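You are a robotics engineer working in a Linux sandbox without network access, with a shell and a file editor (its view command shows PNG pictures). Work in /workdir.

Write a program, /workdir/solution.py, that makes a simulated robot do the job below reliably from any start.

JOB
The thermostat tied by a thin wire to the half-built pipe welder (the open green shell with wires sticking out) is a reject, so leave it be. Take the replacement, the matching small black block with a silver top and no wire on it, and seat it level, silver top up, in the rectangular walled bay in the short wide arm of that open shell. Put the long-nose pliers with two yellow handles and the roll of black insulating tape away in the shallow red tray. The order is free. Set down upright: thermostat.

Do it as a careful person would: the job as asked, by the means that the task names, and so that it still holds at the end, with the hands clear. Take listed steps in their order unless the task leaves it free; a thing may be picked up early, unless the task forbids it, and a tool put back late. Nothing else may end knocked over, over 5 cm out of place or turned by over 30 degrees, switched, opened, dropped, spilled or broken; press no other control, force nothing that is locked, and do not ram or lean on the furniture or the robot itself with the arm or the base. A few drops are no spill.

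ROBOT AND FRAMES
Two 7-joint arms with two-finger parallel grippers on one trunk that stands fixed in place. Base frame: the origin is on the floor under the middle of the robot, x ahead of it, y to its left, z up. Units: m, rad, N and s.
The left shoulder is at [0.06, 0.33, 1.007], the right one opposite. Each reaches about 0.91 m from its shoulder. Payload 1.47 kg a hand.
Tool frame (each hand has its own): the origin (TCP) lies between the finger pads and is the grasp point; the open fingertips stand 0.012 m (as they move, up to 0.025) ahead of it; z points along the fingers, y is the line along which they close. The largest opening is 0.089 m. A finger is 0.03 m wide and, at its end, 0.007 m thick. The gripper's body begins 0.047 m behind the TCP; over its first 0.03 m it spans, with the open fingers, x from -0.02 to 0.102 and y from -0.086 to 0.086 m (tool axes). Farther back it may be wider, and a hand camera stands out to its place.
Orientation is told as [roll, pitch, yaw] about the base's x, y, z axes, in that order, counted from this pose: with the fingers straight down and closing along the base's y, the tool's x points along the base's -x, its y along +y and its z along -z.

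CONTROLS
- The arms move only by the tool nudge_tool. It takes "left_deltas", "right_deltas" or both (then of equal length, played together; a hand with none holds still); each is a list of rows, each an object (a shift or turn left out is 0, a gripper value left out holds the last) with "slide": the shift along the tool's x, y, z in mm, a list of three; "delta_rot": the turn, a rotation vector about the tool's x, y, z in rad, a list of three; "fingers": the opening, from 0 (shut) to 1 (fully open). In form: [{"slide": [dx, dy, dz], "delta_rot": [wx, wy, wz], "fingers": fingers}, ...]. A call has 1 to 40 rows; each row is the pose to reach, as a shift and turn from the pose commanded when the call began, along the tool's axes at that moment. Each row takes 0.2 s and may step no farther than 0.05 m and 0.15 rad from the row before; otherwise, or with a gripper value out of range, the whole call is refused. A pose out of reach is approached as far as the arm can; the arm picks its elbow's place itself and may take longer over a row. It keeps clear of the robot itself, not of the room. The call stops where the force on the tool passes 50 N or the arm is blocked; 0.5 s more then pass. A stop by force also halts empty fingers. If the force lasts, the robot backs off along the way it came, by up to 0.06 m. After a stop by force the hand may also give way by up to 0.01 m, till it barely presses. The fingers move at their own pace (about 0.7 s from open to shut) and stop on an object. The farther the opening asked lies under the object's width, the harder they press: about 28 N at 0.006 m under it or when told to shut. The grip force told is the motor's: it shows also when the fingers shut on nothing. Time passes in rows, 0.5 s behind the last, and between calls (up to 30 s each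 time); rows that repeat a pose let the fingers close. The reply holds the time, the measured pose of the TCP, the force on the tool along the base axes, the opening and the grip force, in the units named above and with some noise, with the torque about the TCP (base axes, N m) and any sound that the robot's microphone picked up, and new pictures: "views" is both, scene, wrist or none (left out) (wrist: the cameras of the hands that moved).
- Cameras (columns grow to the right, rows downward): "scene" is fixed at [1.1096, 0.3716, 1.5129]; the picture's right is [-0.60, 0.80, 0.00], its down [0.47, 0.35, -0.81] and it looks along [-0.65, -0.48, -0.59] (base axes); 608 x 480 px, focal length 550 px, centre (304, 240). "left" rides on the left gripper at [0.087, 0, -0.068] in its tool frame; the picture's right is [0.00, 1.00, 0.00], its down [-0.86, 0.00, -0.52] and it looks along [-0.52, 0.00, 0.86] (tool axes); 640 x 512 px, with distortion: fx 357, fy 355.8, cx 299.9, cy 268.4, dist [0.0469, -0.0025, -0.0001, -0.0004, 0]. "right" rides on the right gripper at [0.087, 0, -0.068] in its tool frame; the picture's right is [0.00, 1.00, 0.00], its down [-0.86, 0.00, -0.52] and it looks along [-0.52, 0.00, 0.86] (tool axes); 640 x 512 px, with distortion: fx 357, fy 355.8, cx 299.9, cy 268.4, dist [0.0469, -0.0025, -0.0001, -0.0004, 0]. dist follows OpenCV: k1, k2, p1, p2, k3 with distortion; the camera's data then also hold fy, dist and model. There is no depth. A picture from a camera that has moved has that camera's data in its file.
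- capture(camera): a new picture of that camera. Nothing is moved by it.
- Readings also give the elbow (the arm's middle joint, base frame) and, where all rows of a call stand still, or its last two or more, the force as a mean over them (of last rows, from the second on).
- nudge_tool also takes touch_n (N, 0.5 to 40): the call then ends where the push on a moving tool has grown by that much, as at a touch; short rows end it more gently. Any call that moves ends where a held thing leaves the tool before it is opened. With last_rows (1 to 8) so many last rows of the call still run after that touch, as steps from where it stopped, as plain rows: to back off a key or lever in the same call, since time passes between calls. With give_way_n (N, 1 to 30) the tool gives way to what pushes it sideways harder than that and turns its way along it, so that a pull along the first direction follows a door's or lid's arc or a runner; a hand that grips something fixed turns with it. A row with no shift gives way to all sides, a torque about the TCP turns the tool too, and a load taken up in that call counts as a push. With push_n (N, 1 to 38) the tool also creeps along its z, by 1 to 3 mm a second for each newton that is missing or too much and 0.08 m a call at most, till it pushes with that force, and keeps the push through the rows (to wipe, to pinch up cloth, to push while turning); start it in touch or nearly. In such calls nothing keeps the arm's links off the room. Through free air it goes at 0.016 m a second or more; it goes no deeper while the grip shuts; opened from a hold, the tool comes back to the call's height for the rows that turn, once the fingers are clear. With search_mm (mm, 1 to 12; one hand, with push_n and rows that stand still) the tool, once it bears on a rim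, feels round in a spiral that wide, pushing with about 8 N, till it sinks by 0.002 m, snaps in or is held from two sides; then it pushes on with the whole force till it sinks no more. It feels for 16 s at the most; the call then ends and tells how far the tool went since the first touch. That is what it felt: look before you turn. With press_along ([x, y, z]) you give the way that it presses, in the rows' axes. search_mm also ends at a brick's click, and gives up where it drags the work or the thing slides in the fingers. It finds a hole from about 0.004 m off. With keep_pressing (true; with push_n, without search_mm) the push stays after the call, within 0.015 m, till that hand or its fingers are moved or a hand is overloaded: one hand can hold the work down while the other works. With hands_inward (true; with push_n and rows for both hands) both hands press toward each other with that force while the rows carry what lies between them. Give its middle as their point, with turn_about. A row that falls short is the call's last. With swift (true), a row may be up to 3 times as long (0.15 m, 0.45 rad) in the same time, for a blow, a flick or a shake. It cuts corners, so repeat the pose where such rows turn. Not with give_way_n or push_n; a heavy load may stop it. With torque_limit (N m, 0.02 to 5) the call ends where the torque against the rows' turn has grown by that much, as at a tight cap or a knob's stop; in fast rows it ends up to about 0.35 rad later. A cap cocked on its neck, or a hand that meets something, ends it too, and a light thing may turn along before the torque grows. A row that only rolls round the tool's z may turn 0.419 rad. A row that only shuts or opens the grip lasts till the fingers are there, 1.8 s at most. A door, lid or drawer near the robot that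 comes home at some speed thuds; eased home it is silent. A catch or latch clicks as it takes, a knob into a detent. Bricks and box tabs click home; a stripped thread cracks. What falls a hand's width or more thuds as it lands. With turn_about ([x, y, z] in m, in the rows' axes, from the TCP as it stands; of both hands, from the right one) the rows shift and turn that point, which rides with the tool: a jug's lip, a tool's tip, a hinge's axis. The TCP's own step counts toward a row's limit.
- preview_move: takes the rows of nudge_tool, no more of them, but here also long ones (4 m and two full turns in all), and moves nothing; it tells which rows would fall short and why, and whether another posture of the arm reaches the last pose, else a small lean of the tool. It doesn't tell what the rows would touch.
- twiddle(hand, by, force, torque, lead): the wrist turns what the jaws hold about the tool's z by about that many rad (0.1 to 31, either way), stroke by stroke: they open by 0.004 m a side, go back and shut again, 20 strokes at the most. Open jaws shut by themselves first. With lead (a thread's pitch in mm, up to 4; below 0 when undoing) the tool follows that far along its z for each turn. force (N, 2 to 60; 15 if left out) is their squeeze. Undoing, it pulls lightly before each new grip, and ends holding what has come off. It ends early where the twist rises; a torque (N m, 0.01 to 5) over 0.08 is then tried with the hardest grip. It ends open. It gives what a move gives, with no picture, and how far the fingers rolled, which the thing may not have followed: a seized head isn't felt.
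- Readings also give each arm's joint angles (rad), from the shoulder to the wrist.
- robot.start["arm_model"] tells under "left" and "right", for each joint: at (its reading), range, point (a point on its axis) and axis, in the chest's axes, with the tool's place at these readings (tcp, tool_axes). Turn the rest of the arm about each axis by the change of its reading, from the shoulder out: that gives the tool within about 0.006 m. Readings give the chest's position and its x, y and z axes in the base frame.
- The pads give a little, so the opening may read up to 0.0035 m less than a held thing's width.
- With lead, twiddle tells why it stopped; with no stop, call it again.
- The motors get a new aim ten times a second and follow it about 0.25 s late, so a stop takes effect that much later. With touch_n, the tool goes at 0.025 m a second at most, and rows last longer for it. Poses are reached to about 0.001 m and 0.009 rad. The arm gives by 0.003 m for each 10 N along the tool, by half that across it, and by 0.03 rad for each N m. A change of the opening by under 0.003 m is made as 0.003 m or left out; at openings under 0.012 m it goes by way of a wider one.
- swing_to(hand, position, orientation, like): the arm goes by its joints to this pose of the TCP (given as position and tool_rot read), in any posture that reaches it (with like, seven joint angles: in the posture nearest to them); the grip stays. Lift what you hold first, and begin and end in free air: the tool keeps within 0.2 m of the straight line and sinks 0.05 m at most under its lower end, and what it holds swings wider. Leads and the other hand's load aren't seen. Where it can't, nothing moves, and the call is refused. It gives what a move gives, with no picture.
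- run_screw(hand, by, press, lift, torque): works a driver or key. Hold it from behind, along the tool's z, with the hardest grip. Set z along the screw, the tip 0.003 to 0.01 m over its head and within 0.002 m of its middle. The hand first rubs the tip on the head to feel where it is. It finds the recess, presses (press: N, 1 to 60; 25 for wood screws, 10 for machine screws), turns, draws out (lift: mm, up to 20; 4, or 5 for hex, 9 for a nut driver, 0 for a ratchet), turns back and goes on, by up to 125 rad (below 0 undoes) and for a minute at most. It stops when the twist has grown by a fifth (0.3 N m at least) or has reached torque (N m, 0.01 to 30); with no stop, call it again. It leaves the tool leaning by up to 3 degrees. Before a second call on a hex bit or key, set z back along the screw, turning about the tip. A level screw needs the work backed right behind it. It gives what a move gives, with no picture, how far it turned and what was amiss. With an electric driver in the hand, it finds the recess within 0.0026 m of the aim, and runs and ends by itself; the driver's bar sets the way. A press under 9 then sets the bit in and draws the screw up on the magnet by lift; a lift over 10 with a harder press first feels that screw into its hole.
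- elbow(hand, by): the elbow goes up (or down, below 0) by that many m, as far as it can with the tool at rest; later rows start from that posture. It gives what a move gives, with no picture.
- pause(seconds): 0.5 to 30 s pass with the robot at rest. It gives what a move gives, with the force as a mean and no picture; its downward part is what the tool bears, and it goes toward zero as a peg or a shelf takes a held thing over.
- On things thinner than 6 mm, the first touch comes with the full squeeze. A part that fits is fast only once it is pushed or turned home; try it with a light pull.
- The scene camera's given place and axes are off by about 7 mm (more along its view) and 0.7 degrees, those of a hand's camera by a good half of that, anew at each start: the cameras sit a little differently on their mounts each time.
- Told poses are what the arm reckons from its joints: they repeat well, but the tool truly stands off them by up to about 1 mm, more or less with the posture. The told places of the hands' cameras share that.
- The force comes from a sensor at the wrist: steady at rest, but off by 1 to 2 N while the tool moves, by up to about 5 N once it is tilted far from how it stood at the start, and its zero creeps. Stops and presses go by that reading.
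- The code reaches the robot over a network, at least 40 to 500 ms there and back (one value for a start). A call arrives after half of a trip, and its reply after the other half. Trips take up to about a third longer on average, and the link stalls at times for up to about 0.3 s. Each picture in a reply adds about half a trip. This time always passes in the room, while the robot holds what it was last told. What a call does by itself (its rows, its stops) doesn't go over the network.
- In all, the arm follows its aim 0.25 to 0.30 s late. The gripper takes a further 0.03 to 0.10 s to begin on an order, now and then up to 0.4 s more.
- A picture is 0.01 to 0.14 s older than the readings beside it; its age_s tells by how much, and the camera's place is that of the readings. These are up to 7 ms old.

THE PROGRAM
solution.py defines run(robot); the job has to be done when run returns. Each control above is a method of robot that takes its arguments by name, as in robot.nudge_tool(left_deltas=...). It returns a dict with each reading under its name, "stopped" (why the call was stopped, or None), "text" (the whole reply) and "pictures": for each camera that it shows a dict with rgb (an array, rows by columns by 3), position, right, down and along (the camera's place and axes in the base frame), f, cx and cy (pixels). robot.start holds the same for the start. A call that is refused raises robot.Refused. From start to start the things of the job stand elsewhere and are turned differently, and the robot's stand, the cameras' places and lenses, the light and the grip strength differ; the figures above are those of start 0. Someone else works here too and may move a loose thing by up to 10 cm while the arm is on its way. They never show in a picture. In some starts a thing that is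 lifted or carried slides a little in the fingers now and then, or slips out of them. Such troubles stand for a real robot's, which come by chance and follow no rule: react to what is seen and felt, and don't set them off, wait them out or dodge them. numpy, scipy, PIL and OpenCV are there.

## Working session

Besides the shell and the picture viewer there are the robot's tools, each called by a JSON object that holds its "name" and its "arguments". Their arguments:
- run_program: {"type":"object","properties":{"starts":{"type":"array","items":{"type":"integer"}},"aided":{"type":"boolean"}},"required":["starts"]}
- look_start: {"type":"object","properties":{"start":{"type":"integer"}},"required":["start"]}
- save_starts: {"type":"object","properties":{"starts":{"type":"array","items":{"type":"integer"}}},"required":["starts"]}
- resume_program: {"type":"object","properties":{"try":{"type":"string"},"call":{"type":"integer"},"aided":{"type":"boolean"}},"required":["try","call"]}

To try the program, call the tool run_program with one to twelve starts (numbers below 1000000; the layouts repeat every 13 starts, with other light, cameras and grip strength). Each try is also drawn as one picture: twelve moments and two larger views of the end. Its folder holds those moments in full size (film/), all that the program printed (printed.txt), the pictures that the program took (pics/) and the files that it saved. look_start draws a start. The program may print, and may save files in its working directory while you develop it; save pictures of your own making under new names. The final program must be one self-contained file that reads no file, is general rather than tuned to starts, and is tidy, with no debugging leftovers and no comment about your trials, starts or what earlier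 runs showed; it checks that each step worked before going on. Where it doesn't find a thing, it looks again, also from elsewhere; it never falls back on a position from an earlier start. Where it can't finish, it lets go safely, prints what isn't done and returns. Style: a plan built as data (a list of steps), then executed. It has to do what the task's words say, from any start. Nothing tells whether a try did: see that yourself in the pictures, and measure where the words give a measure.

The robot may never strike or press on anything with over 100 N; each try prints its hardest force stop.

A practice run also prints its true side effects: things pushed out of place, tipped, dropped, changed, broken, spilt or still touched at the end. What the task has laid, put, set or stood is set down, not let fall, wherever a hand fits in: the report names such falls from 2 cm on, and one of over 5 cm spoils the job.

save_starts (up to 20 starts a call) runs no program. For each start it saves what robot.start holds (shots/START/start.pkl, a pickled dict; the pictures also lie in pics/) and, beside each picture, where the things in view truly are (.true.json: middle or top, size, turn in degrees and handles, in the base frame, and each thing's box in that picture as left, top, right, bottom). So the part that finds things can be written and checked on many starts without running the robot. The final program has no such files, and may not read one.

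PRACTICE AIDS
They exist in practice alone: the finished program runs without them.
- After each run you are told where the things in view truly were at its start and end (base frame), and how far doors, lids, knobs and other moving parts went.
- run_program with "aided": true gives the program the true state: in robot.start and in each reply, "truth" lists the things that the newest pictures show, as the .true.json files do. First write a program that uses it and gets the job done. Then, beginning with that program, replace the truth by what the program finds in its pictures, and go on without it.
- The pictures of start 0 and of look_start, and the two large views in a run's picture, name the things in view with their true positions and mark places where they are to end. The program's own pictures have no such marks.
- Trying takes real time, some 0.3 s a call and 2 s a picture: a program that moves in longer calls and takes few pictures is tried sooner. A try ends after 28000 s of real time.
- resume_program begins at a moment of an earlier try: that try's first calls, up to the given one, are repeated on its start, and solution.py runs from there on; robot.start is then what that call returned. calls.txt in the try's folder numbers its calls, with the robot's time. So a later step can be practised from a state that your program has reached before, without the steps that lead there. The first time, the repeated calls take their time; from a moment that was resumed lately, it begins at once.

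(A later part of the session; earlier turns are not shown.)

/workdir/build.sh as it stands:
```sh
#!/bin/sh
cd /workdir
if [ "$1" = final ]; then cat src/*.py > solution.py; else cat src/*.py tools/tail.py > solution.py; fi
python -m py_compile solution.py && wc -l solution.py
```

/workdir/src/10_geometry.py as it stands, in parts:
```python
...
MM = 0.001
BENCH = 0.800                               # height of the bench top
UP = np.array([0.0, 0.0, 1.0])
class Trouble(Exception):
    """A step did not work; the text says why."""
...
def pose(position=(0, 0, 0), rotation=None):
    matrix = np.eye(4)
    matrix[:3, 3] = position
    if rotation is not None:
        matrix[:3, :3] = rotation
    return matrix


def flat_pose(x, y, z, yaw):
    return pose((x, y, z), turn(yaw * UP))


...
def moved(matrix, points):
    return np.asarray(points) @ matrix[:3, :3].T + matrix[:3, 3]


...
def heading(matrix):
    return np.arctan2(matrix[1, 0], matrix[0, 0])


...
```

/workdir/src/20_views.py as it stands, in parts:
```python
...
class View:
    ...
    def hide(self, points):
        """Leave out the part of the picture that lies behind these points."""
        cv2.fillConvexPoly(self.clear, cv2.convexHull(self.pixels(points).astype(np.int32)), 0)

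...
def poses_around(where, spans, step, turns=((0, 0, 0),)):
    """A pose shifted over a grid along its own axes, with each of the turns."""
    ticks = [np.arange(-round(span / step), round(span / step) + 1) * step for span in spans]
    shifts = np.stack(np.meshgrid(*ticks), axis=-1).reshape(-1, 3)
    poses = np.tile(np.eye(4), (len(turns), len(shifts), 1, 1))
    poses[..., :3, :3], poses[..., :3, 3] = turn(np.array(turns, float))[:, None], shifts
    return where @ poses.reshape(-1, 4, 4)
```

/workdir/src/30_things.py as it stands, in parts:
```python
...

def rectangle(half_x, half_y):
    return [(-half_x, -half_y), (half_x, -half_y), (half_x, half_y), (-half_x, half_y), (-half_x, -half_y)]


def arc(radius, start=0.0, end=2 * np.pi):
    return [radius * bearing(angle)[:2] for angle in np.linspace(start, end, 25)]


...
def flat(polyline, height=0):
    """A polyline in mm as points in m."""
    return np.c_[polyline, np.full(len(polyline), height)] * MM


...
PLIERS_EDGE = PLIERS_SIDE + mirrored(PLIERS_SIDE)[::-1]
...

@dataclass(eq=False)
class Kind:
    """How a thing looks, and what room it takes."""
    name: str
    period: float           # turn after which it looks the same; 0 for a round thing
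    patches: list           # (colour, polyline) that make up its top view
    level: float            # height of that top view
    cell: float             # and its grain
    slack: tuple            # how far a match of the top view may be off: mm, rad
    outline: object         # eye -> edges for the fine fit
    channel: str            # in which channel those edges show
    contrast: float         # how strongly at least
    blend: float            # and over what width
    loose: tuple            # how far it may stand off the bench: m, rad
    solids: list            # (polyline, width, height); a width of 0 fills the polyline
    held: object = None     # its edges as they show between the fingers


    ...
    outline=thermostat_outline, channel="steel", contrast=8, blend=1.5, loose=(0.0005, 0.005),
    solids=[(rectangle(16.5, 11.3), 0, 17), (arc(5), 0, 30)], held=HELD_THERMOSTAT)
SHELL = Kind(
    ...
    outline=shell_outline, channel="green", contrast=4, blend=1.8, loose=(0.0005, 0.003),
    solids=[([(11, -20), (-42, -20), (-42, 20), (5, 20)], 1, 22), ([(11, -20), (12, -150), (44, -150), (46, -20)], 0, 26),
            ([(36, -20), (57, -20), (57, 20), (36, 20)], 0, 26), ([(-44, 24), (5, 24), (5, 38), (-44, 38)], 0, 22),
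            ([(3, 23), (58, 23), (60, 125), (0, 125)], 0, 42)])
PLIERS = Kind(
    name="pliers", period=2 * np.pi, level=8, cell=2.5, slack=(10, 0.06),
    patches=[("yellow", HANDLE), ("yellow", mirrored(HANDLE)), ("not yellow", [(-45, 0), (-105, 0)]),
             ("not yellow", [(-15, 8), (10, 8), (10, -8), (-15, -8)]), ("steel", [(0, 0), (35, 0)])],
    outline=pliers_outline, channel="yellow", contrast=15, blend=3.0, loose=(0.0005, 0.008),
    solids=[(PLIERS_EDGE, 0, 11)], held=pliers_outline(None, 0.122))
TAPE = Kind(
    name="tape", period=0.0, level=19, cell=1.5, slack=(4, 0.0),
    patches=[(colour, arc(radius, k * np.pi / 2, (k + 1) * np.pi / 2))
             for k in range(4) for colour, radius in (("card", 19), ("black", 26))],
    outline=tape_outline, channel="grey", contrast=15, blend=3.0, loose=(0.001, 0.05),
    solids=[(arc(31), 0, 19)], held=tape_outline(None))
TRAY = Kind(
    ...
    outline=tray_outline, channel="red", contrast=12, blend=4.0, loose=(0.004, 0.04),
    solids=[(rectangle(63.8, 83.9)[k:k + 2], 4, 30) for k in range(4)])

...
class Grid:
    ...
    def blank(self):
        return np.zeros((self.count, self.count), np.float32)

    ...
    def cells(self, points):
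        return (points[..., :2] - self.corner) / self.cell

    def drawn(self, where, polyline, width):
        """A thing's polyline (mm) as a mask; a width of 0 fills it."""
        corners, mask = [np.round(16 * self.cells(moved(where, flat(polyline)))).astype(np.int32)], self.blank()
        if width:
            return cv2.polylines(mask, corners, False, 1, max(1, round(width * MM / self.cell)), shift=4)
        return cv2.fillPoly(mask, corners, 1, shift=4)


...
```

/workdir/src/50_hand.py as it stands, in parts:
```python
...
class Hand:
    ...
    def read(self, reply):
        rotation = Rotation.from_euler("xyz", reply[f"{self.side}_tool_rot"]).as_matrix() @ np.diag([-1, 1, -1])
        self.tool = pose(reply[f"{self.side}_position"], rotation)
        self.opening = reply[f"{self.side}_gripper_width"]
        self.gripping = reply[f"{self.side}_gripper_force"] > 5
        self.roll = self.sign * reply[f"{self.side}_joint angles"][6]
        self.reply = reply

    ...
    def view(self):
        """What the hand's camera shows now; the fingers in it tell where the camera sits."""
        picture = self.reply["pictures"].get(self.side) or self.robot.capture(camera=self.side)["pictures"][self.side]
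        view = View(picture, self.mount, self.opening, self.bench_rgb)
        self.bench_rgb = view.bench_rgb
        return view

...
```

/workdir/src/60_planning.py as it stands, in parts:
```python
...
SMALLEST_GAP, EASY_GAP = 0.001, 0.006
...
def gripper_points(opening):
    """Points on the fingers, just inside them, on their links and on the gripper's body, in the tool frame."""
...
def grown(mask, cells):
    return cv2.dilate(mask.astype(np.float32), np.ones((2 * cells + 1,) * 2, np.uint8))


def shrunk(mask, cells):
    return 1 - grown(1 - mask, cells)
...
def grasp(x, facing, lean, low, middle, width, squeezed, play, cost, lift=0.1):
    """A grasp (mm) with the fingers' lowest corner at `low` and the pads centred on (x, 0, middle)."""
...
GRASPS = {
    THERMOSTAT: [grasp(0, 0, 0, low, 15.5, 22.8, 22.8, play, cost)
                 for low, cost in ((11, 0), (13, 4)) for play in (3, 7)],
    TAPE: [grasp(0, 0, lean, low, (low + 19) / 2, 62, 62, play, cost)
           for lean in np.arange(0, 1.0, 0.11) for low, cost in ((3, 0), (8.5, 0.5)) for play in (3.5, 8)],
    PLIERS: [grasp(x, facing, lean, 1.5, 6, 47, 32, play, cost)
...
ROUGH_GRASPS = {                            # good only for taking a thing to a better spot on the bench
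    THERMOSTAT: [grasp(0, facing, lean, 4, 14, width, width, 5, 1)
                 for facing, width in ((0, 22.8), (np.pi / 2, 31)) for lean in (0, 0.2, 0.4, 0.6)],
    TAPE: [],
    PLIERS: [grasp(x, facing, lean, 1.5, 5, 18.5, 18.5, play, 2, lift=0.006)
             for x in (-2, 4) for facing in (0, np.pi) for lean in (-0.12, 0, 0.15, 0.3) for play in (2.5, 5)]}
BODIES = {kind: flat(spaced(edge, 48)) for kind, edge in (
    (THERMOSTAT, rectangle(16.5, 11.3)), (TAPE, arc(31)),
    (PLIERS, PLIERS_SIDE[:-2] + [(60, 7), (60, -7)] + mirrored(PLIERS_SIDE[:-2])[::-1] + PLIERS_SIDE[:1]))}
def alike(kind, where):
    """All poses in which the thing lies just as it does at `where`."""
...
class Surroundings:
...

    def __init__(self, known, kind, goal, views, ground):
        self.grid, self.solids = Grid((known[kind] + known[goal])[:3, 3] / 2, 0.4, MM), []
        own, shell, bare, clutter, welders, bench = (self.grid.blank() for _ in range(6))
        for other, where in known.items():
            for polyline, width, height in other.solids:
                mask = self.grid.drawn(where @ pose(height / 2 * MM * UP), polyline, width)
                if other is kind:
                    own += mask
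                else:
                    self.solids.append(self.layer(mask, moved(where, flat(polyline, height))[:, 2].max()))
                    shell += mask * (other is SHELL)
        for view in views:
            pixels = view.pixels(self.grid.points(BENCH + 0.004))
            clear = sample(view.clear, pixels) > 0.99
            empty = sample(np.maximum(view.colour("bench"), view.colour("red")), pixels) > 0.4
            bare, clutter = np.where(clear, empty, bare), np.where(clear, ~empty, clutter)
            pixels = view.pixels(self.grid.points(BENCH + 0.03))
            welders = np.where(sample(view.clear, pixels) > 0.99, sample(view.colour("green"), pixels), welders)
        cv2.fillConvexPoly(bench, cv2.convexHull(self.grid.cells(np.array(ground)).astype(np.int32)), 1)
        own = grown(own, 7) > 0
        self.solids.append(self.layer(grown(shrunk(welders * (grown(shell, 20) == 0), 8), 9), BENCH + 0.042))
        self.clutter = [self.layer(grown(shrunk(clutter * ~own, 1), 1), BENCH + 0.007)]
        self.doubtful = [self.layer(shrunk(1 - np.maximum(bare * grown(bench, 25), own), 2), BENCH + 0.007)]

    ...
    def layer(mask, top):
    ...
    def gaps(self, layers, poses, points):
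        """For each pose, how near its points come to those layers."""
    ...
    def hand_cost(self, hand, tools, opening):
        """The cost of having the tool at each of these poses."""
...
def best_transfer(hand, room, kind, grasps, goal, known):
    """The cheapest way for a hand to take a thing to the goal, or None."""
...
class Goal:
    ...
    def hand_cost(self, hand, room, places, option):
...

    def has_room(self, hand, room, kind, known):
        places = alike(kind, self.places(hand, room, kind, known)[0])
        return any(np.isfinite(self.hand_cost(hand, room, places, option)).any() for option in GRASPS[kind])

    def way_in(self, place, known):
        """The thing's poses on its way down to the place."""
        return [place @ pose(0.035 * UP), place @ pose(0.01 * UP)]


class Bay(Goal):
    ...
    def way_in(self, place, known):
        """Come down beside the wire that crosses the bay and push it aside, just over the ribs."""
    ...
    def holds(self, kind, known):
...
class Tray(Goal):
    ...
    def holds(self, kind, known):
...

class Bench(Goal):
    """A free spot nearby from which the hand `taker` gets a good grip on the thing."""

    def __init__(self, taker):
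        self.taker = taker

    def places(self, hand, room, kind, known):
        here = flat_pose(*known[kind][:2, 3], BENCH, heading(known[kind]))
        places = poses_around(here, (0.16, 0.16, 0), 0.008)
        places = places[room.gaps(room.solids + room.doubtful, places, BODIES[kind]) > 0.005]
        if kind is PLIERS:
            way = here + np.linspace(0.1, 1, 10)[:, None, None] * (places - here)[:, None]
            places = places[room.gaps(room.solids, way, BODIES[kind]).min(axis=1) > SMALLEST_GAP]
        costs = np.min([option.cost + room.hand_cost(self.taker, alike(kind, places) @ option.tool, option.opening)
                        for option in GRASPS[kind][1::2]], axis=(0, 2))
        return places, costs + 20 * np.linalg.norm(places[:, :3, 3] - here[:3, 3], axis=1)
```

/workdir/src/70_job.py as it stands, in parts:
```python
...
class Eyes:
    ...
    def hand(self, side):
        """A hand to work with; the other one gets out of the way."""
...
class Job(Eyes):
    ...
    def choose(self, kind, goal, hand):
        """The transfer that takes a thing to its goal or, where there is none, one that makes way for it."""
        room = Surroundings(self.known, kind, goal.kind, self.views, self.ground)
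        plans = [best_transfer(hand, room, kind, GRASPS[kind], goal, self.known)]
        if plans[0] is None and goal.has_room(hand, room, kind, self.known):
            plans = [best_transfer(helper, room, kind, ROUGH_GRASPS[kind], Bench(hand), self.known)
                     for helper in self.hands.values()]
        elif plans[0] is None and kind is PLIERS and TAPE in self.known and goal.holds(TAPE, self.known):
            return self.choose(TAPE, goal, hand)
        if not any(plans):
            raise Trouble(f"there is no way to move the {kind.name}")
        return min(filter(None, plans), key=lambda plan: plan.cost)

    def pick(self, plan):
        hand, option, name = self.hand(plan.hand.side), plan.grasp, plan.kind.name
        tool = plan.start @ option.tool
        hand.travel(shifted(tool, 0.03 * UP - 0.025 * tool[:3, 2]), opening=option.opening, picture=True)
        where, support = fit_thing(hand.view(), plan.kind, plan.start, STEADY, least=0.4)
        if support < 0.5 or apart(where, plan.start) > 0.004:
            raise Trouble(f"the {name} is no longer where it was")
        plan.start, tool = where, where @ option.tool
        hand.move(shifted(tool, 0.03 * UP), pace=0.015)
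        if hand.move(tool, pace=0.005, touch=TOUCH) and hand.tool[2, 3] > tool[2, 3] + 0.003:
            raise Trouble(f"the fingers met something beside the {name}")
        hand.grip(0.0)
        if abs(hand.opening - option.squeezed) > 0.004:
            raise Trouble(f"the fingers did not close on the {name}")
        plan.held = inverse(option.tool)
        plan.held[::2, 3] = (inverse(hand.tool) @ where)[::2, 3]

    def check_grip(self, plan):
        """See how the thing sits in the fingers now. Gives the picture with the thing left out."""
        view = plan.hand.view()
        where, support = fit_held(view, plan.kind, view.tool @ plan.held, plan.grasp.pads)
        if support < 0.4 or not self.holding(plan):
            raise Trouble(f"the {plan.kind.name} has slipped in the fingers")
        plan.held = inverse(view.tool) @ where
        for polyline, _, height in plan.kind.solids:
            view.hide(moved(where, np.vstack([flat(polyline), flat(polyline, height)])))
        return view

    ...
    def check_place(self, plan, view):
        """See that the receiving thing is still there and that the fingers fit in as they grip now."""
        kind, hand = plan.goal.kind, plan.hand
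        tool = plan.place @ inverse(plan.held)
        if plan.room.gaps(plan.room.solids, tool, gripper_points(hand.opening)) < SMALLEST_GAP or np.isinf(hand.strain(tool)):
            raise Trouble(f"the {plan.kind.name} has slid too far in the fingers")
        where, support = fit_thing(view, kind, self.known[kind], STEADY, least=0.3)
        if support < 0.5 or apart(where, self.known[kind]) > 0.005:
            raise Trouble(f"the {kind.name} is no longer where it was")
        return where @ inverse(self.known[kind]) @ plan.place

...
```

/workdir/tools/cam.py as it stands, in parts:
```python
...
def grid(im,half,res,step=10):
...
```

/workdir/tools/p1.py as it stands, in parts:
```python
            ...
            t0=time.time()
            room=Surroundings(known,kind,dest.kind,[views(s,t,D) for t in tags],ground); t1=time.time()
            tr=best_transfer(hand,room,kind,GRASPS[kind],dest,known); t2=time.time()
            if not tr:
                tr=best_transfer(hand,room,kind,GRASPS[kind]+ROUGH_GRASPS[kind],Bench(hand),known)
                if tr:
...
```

View /workdir/view/a.png

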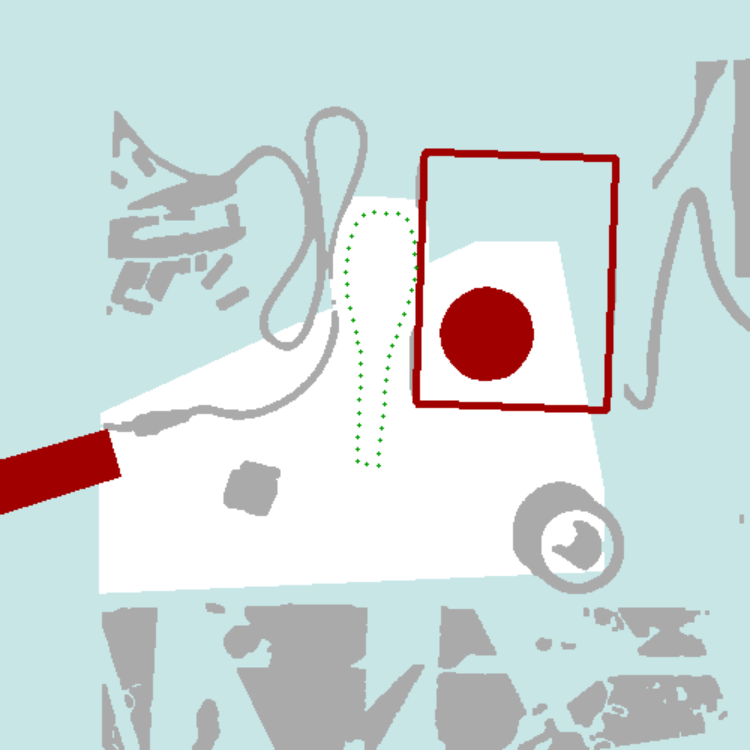

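```bash
cd /workdir; python - <<'E'
p='/workdir/src/30_things.py'; s=open(p).read()
# solids become plain filled polygons
s=s.replace("    solids: list            # (polyline, width, height); a width of 0 fills the polyline\n","    solids: list            # (polygon, height)\n")
s=s.replace("solids=[(rectangle(16.5, 11.3), 0, 17), (arc(5), 0, 30)]","solids=[(rectangle(16.5, 11.3), 17), (arc(5), 30)]")
a=s.index("    solids=[([(11, -20)"); b=s.index("PLIERS = Kind(")
s=s[:a]+'''    solids=[(block(-43, 11, -21, -19.3), 22), (block(-43, 5, 19.3, 38), 22), (block(-43, -41, -21, 21), 22),
            (block(11, 45, -150, -19.3), 26), (block(36, 57, -20, 20), 26), (block(3, 60, 23, 125), 42)])
'''+s[b:]
s=s.replace("solids=[(PLIERS_EDGE, 0, 11)]","solids=[(PLIERS_EDGE, 11)]").replace("solids=[(arc(31), 0, 19)]","solids=[(arc(31), 19)]")
s=s.replace("solids=[(rectangle(63.8, 83.9)[k:k + 2], 4, 30) for k in range(4)])","""solids=[(wall, 30) for side in (1, -1)
            for wall in (block(62 * side, 65 * side, -85, 85), block(-65, 65, 82 * side, 85 * side))])""")
s=s.replace('''def rectangle(half_x, half_y):
    return [(-half_x, -half_y), (half_x, -half_y), (half_x, half_y), (-half_x, half_y), (-half_x, -half_y)]
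''','''def block(from_x, to_x, from_y, to_y):
    return [(from_x, from_y), (to_x, from_y), (to_x, to_y), (from_x, to_y), (from_x, from_y)]


def rectangle(half_x, half_y):
    return block(-half_x, half_x, -half_y, half_y)
''')
a=s.index("    def drawn("); b=s.index("@dataclass(eq=False)\nclass Sighting")
s=s[:a]+'''    def drawn(self, corners):
        """A polygon as a mask."""
        return cv2.fillPoly(self.blank(), [np.round(16 * self.cells(corners)).astype(np.int32)], 1, shift=4)


'''+s[b:]
open(p,'w').write(s)

p='/workdir/src/60_planning.py'; s=open(p).read()
s=s.replace("own, shell, bare, clutter, welders, bench = (self.grid.blank() for _ in range(6))","own, shell, bare, clutter, welders = (self.grid.blank() for _ in range(5))")
s=s.replace('''            for polyline, width, height in other.solids:
                mask = self.grid.drawn(where @ pose(height / 2 * MM * UP), polyline, width)
''','''            for polygon, height in other.solids:
                mask = self.grid.drawn(moved(where, flat(polygon, height / 2)))
''').replace("moved(where, flat(polyline, height))[:, 2].max()","moved(where, flat(polygon, height))[:, 2].max()")
s=s.replace("        cv2.fillConvexPoly(bench, cv2.convexHull(self.grid.cells(np.array(ground)).astype(np.int32)), 1)\n","")
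s=s.replace("self.doubtful = [self.layer(shrunk(1 - np.maximum(bare * grown(bench, 25), own), 2), BENCH + 0.007)]","self.not_bare = [self.layer(shrunk(1 - np.maximum(bare, own), 2), BENCH + 0.007)]")
s=s.replace("def __init__(self, known, kind, goal, views, ground):","def __init__(self, known, kind, goal, views):")
a=s.index("class Bench(Goal):")
s=s[:a]+'''class Bench(Goal):
    """A free spot nearby from which the hand `taker` gets a good grip on the thing.

    The bench surely extends between the points in `ground`, where things were seen to lie.
    """

    def __init__(self, taker, ground):
        self.taker, self.ground = taker, cv2.convexHull(np.float32(ground)[:, :2] / MM)

    def places(self, hand, room, kind, known):
        here = flat_pose(*known[kind][:2, 3], BENCH, heading(known[kind]))
        places = poses_around(here, (0.16, 0.16, 0), 0.008)
        places = places[[cv2.pointPolygonTest(self.ground, place[:2, 3] / MM, True) > -10 for place in places]]
        places = places[room.gaps(room.solids + room.not_bare, places, BODIES[kind]) > 0.003]
        if kind is PLIERS:                  # they are drawn along the bench, so the way has to be free
            way = here + np.linspace(0.1, 1, 10)[:, None, None] * (places - here)[:, None]
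            places = places[room.gaps(room.solids, way, 0.9 * BODIES[kind]).min(axis=1) > SMALLEST_GAP]
        costs = np.min([option.cost + room.hand_cost(self.taker, alike(kind, places) @ option.tool, option.opening)
                        for option in GRASPS[kind]], axis=(0, 2))
        return places, costs + 20 * np.linalg.norm(places[:, :3, 3] - here[:3, 3], axis=1)
'''
s=s.replace("for x in (-2, 4) for facing in (0, np.pi) for lean in (-0.12, 0, 0.15, 0.3) for play in (2.5, 5)]}","for x in (-2, 4) for facing in (0, np.pi) for lean in (-0.12, 0, 0.15, 0.3, 0.45) for play in (2, 5)]}")
s=s.replace("grasp(x, facing, lean, 1.5, 5, 18.5, 18.5, play, 2, lift=0.006)","grasp(x, facing, lean, 1.5, 5, 18, 18, play, 2, lift=0.006)")
open(p,'w').write(s)
p='/workdir/src/70_job.py'; s=open(p).read()
s=s.replace("self.views, self.ground)\n        plans","self.views)\n        plans").replace("Bench(hand), self.known)","Bench(hand, self.ground), self.known)")
s=s.replace('''        for polyline, _, height in plan.kind.solids:
            view.hide(moved(where, np.vstack([flat(polyline), flat(polyline, height)])))''','''        for polygon, height in plan.kind.solids:
            view.hide(moved(where, np.vstack([flat(polygon), flat(polygon, height)])))''')
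open(p,'w').write(s)
p='/workdir/tools/p1.py'; s=open(p).read()
s=s.replace("for t in tags],ground)","for t in tags])").replace("GRASPS[kind]+ROUGH_GRASPS[kind],Bench(hand)","ROUGH_GRASPS[kind],Bench(hand,ground)").replace("room.doubtful","room.not_bare")
open(p,'w').write(s)
E
python tools/p1.py 7 12 11 3 && ./build.sh
```

```text
7 thermostat 0 cost 4.2 grasp x 0 z 36 open 37 lean 0 pickgap 50.0 placegap 3.0 bodygap 2.0 turn 32 at (0 -0) 2.0 0.0 0.0
7 tape 0 cost 7.4 grasp x -2 z 25 open 78 lean 7 pickgap 49.3 placegap 3.0 bodygap 12.0 turn 28 at (20 38) 1.7 8.6 0.0
   relocate [88.   -0.   -0.05 -0.17  1.33 -0.  ] 9.289669149929809 [   4.      0.     26.5     0.   3141.59    0.  ]
7 pliers 0 NONE 1.4 0.1 0.4
   relocate [ 16.   -96.    -0.28  -0.36   0.53  -0.  ] 10.908759120475533 [   -0.      -4.56    32.9  -2001.65 -2001.65  -405.76]
12 thermostat 0 cost 3.0 grasp x 0 z 36 open 37 lean 0 pickgap 7.0 placegap 2.8 bodygap 2.0 turn -56 at (0 -0) 1.4 0.0 0.2
12 tape 0 cost 22.4 grasp x -1 z 29 open 78 lean 32 pickgap 88.2 placegap 2.0 bodygap 10.2 turn -40 at (-20 -36) 1.5 0.8 0.0
12 pliers 0 cost 8.4 grasp x -63 z 31 open 61 lean 28 pickgap 91.2 placegap 5.0 bodygap 2.8 turn -38 at (19 -13) 1.3 0.1 0.0
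11 thermostat 0 cost 3.2 grasp x 0 z 36 open 37 lean 0 pickgap 58.9 placegap 2.8 bodygap 2.0 turn 39 at (0 -0) 1.5 0.0 0.0
11 tape 0 cost 18.3 grasp x -5 z 34 open 78 lean 51 pickgap 7.2 placegap 4.7 bodygap 7.0 turn 45 at (18 -44) 1.4 7.0 0.0
11 pliers 0 cost 3.9 grasp x -62 z 30 open 61 lean 21 pickgap 6.0 placegap 10.2 bodygap 5.0 turn -34 at (-20 -21) 1.5 0.1 0.0
3 thermostat 0 cost 4.1 grasp x 0 z 36 open 37 lean 0 pickgap 44.6 placegap 2.2 bodygap 2.0 turn 35 at (-0 -0) 1.8 0.0 0.0
3 tape 0 cost 8.7 grasp x -2 z 27 open 78 lean 20 pickgap 56.2 placegap 4.0 bodygap 8.0 turn 28 at (-22 -32) 1.7 10.0 0.0
3 pliers 0 cost 2.8 grasp x -66 z 28 open 61 lean 7 pickgap 53.8 placegap 6.0 bodygap 3.0 turn 21 at (28 -23) 1.6 0.2 0.0
1340 solution.py
```

View /workdir/view/a.png

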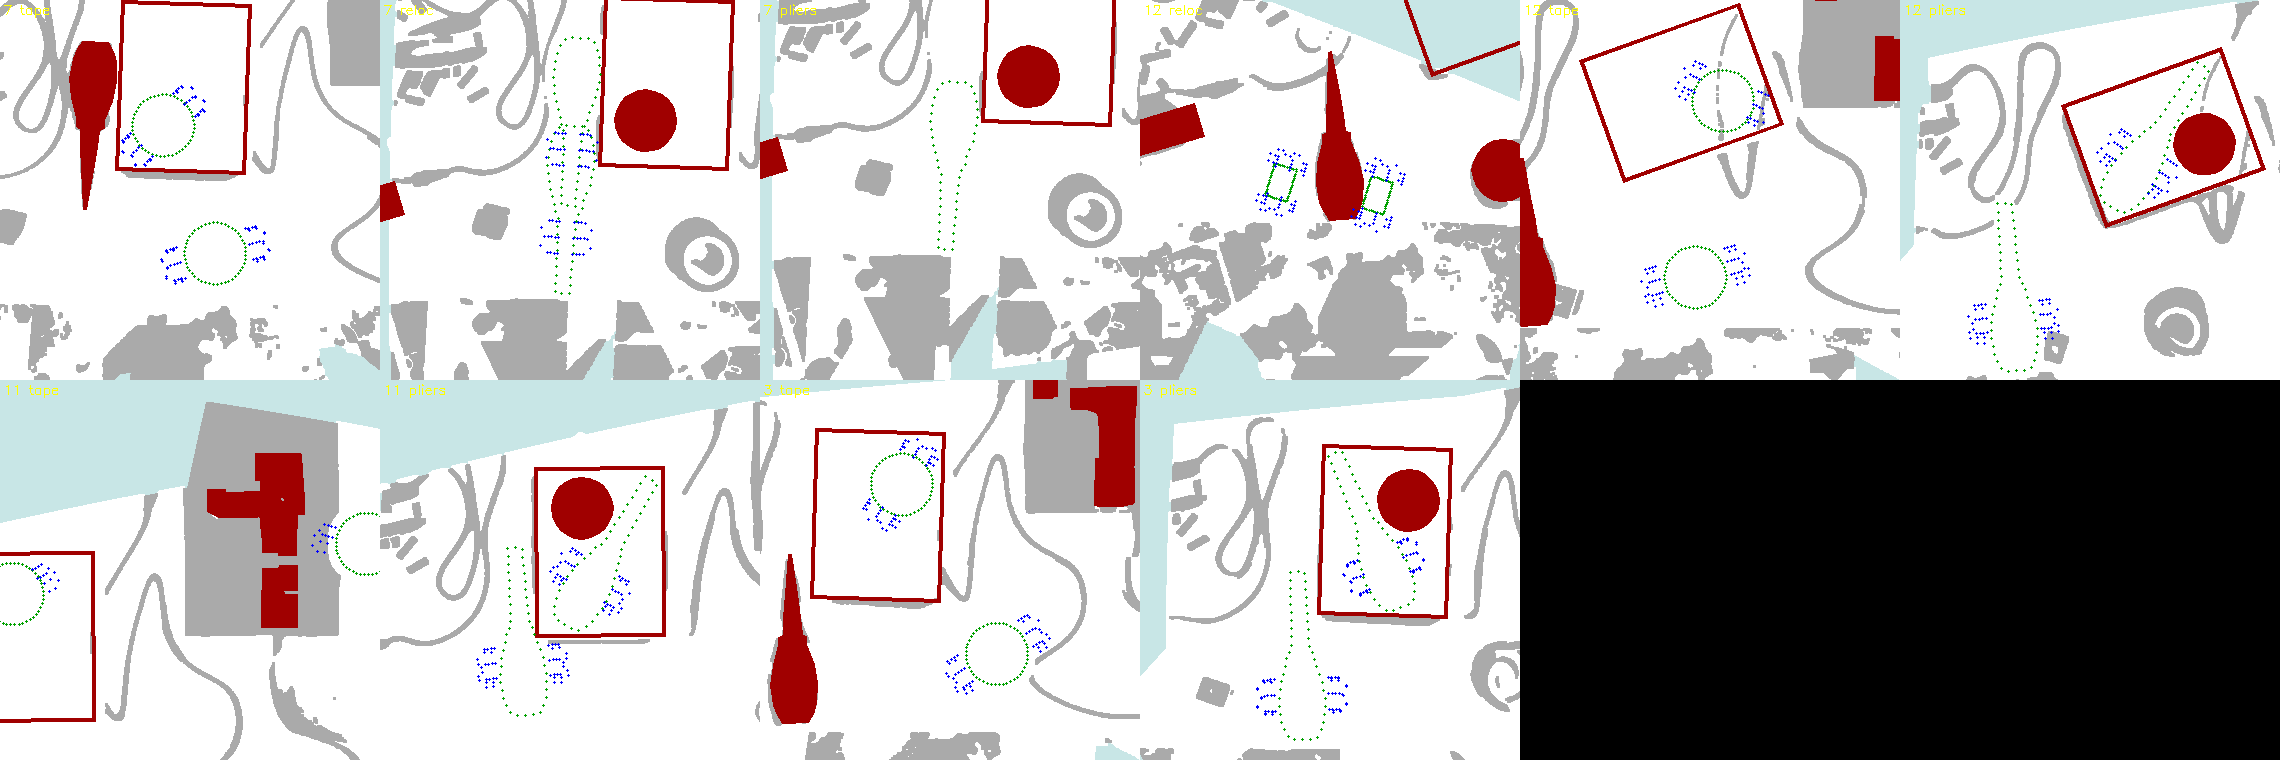

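```bash
cd /workdir; python - <<'E'
p='/workdir/src/60_planning.py'; s=open(p).read()
a=s.index("    def has_room("); b=s.index("    def way_in(self, place, known):\n        \"\"\"The thing's poses")
s=s[:a]+'''    def fitting_grasps(self, hand, room, kind, known):
        """The grasps with which a thing can be put here, each with the cost of doing so."""
        places, costs = self.places(hand, room, kind, known)
        rated = [(option, np.min(costs[:, None] + self.hand_cost(hand, room, alike(kind, places), option), initial=np.inf))
                 for option in GRASPS[kind]]
        return [(option, option.cost + cost) for option, cost in rated if np.isfinite(cost)]

'''+s[b:]
s=s.replace('''    """A free spot nearby from which the hand `taker` gets a good grip on the thing.''','''    """A free spot nearby at which the hand `taker` gets one of the rated `grasps` on the thing.''')
s=s.replace('''    def __init__(self, taker, ground):
        self.taker, self.ground = taker, cv2''','''    def __init__(self, taker, grasps, ground):
        self.taker, self.grasps, self.ground = taker, grasps, cv2''')
s=s.replace('''        costs = np.min([option.cost + room.hand_cost(self.taker, alike(kind, places) @ option.tool, option.opening)
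                        for option in GRASPS[kind]], axis=(0, 2))''','''        costs = np.min([cost + room.hand_cost(self.taker, alike(kind, places) @ option.tool, option.opening)
                        for option, cost in self.grasps], axis=(0, 2))''')
open(p,'w').write(s)
p='/workdir/src/70_job.py'; s=open(p).read()
a=s.index("        plans = [best_transfer(hand, room, kind, GRASPS[kind]"); b=s.index("    def pick(")
s=s[:a]+'''        plan = best_transfer(hand, room, kind, GRASPS[kind], goal, self.known)
        if plan:
            return plan
        grasps = goal.fitting_grasps(hand, room, kind, self.known)
        if not grasps and kind is PLIERS and TAPE in self.known and goal.holds(TAPE, self.known):
            return self.choose(TAPE, goal, hand)
        plans = [best_transfer(helper, room, kind, ROUGH_GRASPS[kind], Bench(hand, grasps, self.ground), self.known)
                 for helper in self.hands.values() if grasps]
        if not any(plans):
            raise Trouble(f"there is no way to move the {kind.name}")
        return min(filter(None, plans), key=lambda plan: plan.cost)

'''+s[b:]
s=s.replace("gripper_points(hand.opening)) < SMALLEST_GAP or","gripper_points(hand.opening)) == 0 or")
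open(p,'w').write(s)
p='/workdir/tools/p1.py'; s=open(p).read()
s=s.replace("Bench(hand,ground)","Bench(hand,dest.fitting_grasps(hand,room,kind,known),ground)")
open(p,'w').write(s)
E
python tools/p1.py 7 12 && ./build.sh
```

```text
7 thermostat 0 cost 4.2 grasp x 0 z 36 open 37 lean 0 pickgap 50.0 placegap 3.0 bodygap 2.0 turn 32 at (0 -0) 1.8 0.0 0.0
7 tape 0 cost 7.4 grasp x -2 z 25 open 78 lean 7 pickgap 49.3 placegap 3.0 bodygap 12.0 turn 28 at (20 38) 1.9 9.7 0.0
   relocate [ 80.   -24.    -0.04  -0.17   1.33  -0.  ] 11.423573552307177 [   4.      0.     26.5     0.   3141.59    0.  ]
7 pliers 0 cost 3.3 grasp x -56 z 30 open 61 lean 21 pickgap 7.0 placegap 7.4 bodygap 4.0 turn 29 at (-23 23) 2.0 0.1 0.8
   relocate [ 16.   -96.    -0.28  -0.36   0.53  -0.  ] 13.305831708269253 [   -0.      -4.56    32.9  -2001.65 -2001.65  -405.76]
12 thermostat 0 cost 3.0 grasp x 0 z 36 open 37 lean 0 pickgap 7.0 placegap 2.8 bodygap 2.0 turn -56 at (0 -0) 2.1 0.0 0.2
12 tape 0 cost 22.4 grasp x -1 z 29 open 78 lean 32 pickgap 88.2 placegap 2.0 bodygap 10.2 turn -40 at (-20 -36) 2.0 1.2 0.0
12 pliers 0 cost 8.4 grasp x -63 z 31 open 61 lean 28 pickgap 91.2 placegap 5.0 bodygap 2.8 turn -38 at (19 -13) 2.0 0.2 0.0
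1345 solution.py
```

{"name": "run_program", "arguments": {"starts": [3], "aided": true}}

```text
start 3: the program crashed; ended at 55 s after 14 calls; force stops 0; side effects: none; picture: runs/007_start3/film.png
truly, at the start (base frame, m): spare thermostat middle [0.609, -0.002, 0.815], turned 71.0 degrees; thermostat bay of the half-built welder top [0.582, 0.229, 0.802], turned -73.0 degrees; long-nose pliers middle [0.642, -0.078, 0.805], turned -178.0 degrees; thermostat tray middle [0.768, -0.172, 0.817], turned -91.0 degrees; insulating tape middle [0.629, -0.291, 0.809], turned 126.0 degrees; long-nose pliers moving arm middle [0.615, -0.1, 0.805], turned to 0.0 degrees (shut 0.0, open -14.0); cord brown core middle [0.611, 0.207, 0.822]; finished welder flex middle [0.705, -0.346, 0.805]; short red lamp lead middle [0.615, 0.247, 0.826]; short lead sleeve middle [0.619, 0.255, 0.829], turned -23.0 degrees; half-built pipe welder middle [0.589, 0.222, 0.82], turned -73.0 degrees; rubber band middle [0.591, 0.295, 0.822]; long red lamp lead middle [0.652, 0.216, 0.825]; cord blue core middle [0.659, 0.197, 0.823]; bubble wrap middle [0.588, 0.322, 0.82], its own corners [[0.592, 0.369, 0.817], [0.612, 0.295, 0.827], [0.63, 0.283, 0.826], [0.6, 0.365, 0.809]], 44% lying open; splice sleeve middle [0.668, 0.213, 0.827], turned -23.0 degrees
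truly, at the end (base frame, m): spare thermostat middle [0.607, 0.0, 0.815], turned 83.0 degrees; thermostat bay of the half-built welder top [0.582, 0.229, 0.802], turned -73.0 degrees; long-nose pliers middle [0.642, -0.078, 0.805], turned -178.0 degrees; thermostat tray middle [0.768, -0.172, 0.817], turned -91.0 degrees; insulating tape middle [0.629, -0.291, 0.809], turned 126.0 degrees; long-nose pliers moving arm middle [0.615, -0.1, 0.805], turned to 0.0 degrees (shut 0.0, open -14.0); cord grommet middle [0.666, 0.106, 0.808], turned -76.0 degrees; wide sleeve middle [0.756, 0.016, 0.801], turned -60.0 degrees; wide sleeve middle [0.687, 0.128, 0.801], turned -137.0 degrees; wide sleeve middle [0.75, 0.079, 0.801], turned -103.0 degrees; wide sleeve middle [0.774, 0.027, 0.801], turned -40.0 degrees; wide sleeve middle [0.739, 0.107, 0.801], turned -33.0 degrees; wide sleeve middle [0.768, 0.062, 0.802], turned -26.0 degrees; wide sleeve middle [0.699, 0.149, 0.801], turned -14.0 degrees; wide sleeve middle [0.718, 0.138, 0.801], turned -76.0 degrees; wide sleeve middle [0.784, 0.038, 0.801], turned 4.0 degrees
truly, parts that move: long-nose pliers moving arm turns from 0 (shut) to -14 (open) degrees: 0 at the start, 0 to 0 on the way, 0 at the end
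Traceback (most recent call last):
  File "solution.py", line 1342, in run
    try: _run(_Robot(robot))
         ~~~~^^^^^^^^^^^^^^^
  File "solution.py", line 1279, in run
    undone = [step for step in PLAN if not job.attempt(step)]
                                           ~~~~~~~~~~~^^^^^^
  File "solution.py", line 1250, in attempt
    self.transfer(plan)
    ~~~~~~~~~~~~~^^^^^^
  File "solution.py", line 1227, in transfer
    self.to_goal(plan)
    ~~~~~~~~~~~~^^^^^^
  File "solution.py", line 1204, in to_goal
    self.check_grip(plan)
    ~~~~~~~~~~~~~~~^^^^^^
  File "solution.py", line 1157, in check_grip
    view = plan.hand.view()
  File "solution.py", line 700, in view
    picture = self.reply["pictures"].get(self.side) or self.robot.capture(camera=self.side)["pictures"][self.side]
                                                       ~~~~~~~~~~~~~~~~~~^^^^^^^^^^^^^^^^^^
  File "solution.py", line 1314, in call
    log(f"  #{s.n} {r['time']} {name[:5]} {side[0]} n={len(k.get(side + '_deltas', []))} {r[side + '_position']} w {r[side + '_gripper_width']} {r[side + '_gripper_force']} F {r[side + '_wrist_force']} q {np.round(r[side + '_joint angles'], 1).tolist()} el {r[side + '_elbow'][2]}", 'touch' if 'touch_n' in k else '', 'PIC' if r['pictures'] else '', (r['stopped'] or '')[:110], *snd)
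                    ~^^^^^^^^
KeyError: 'time'
```

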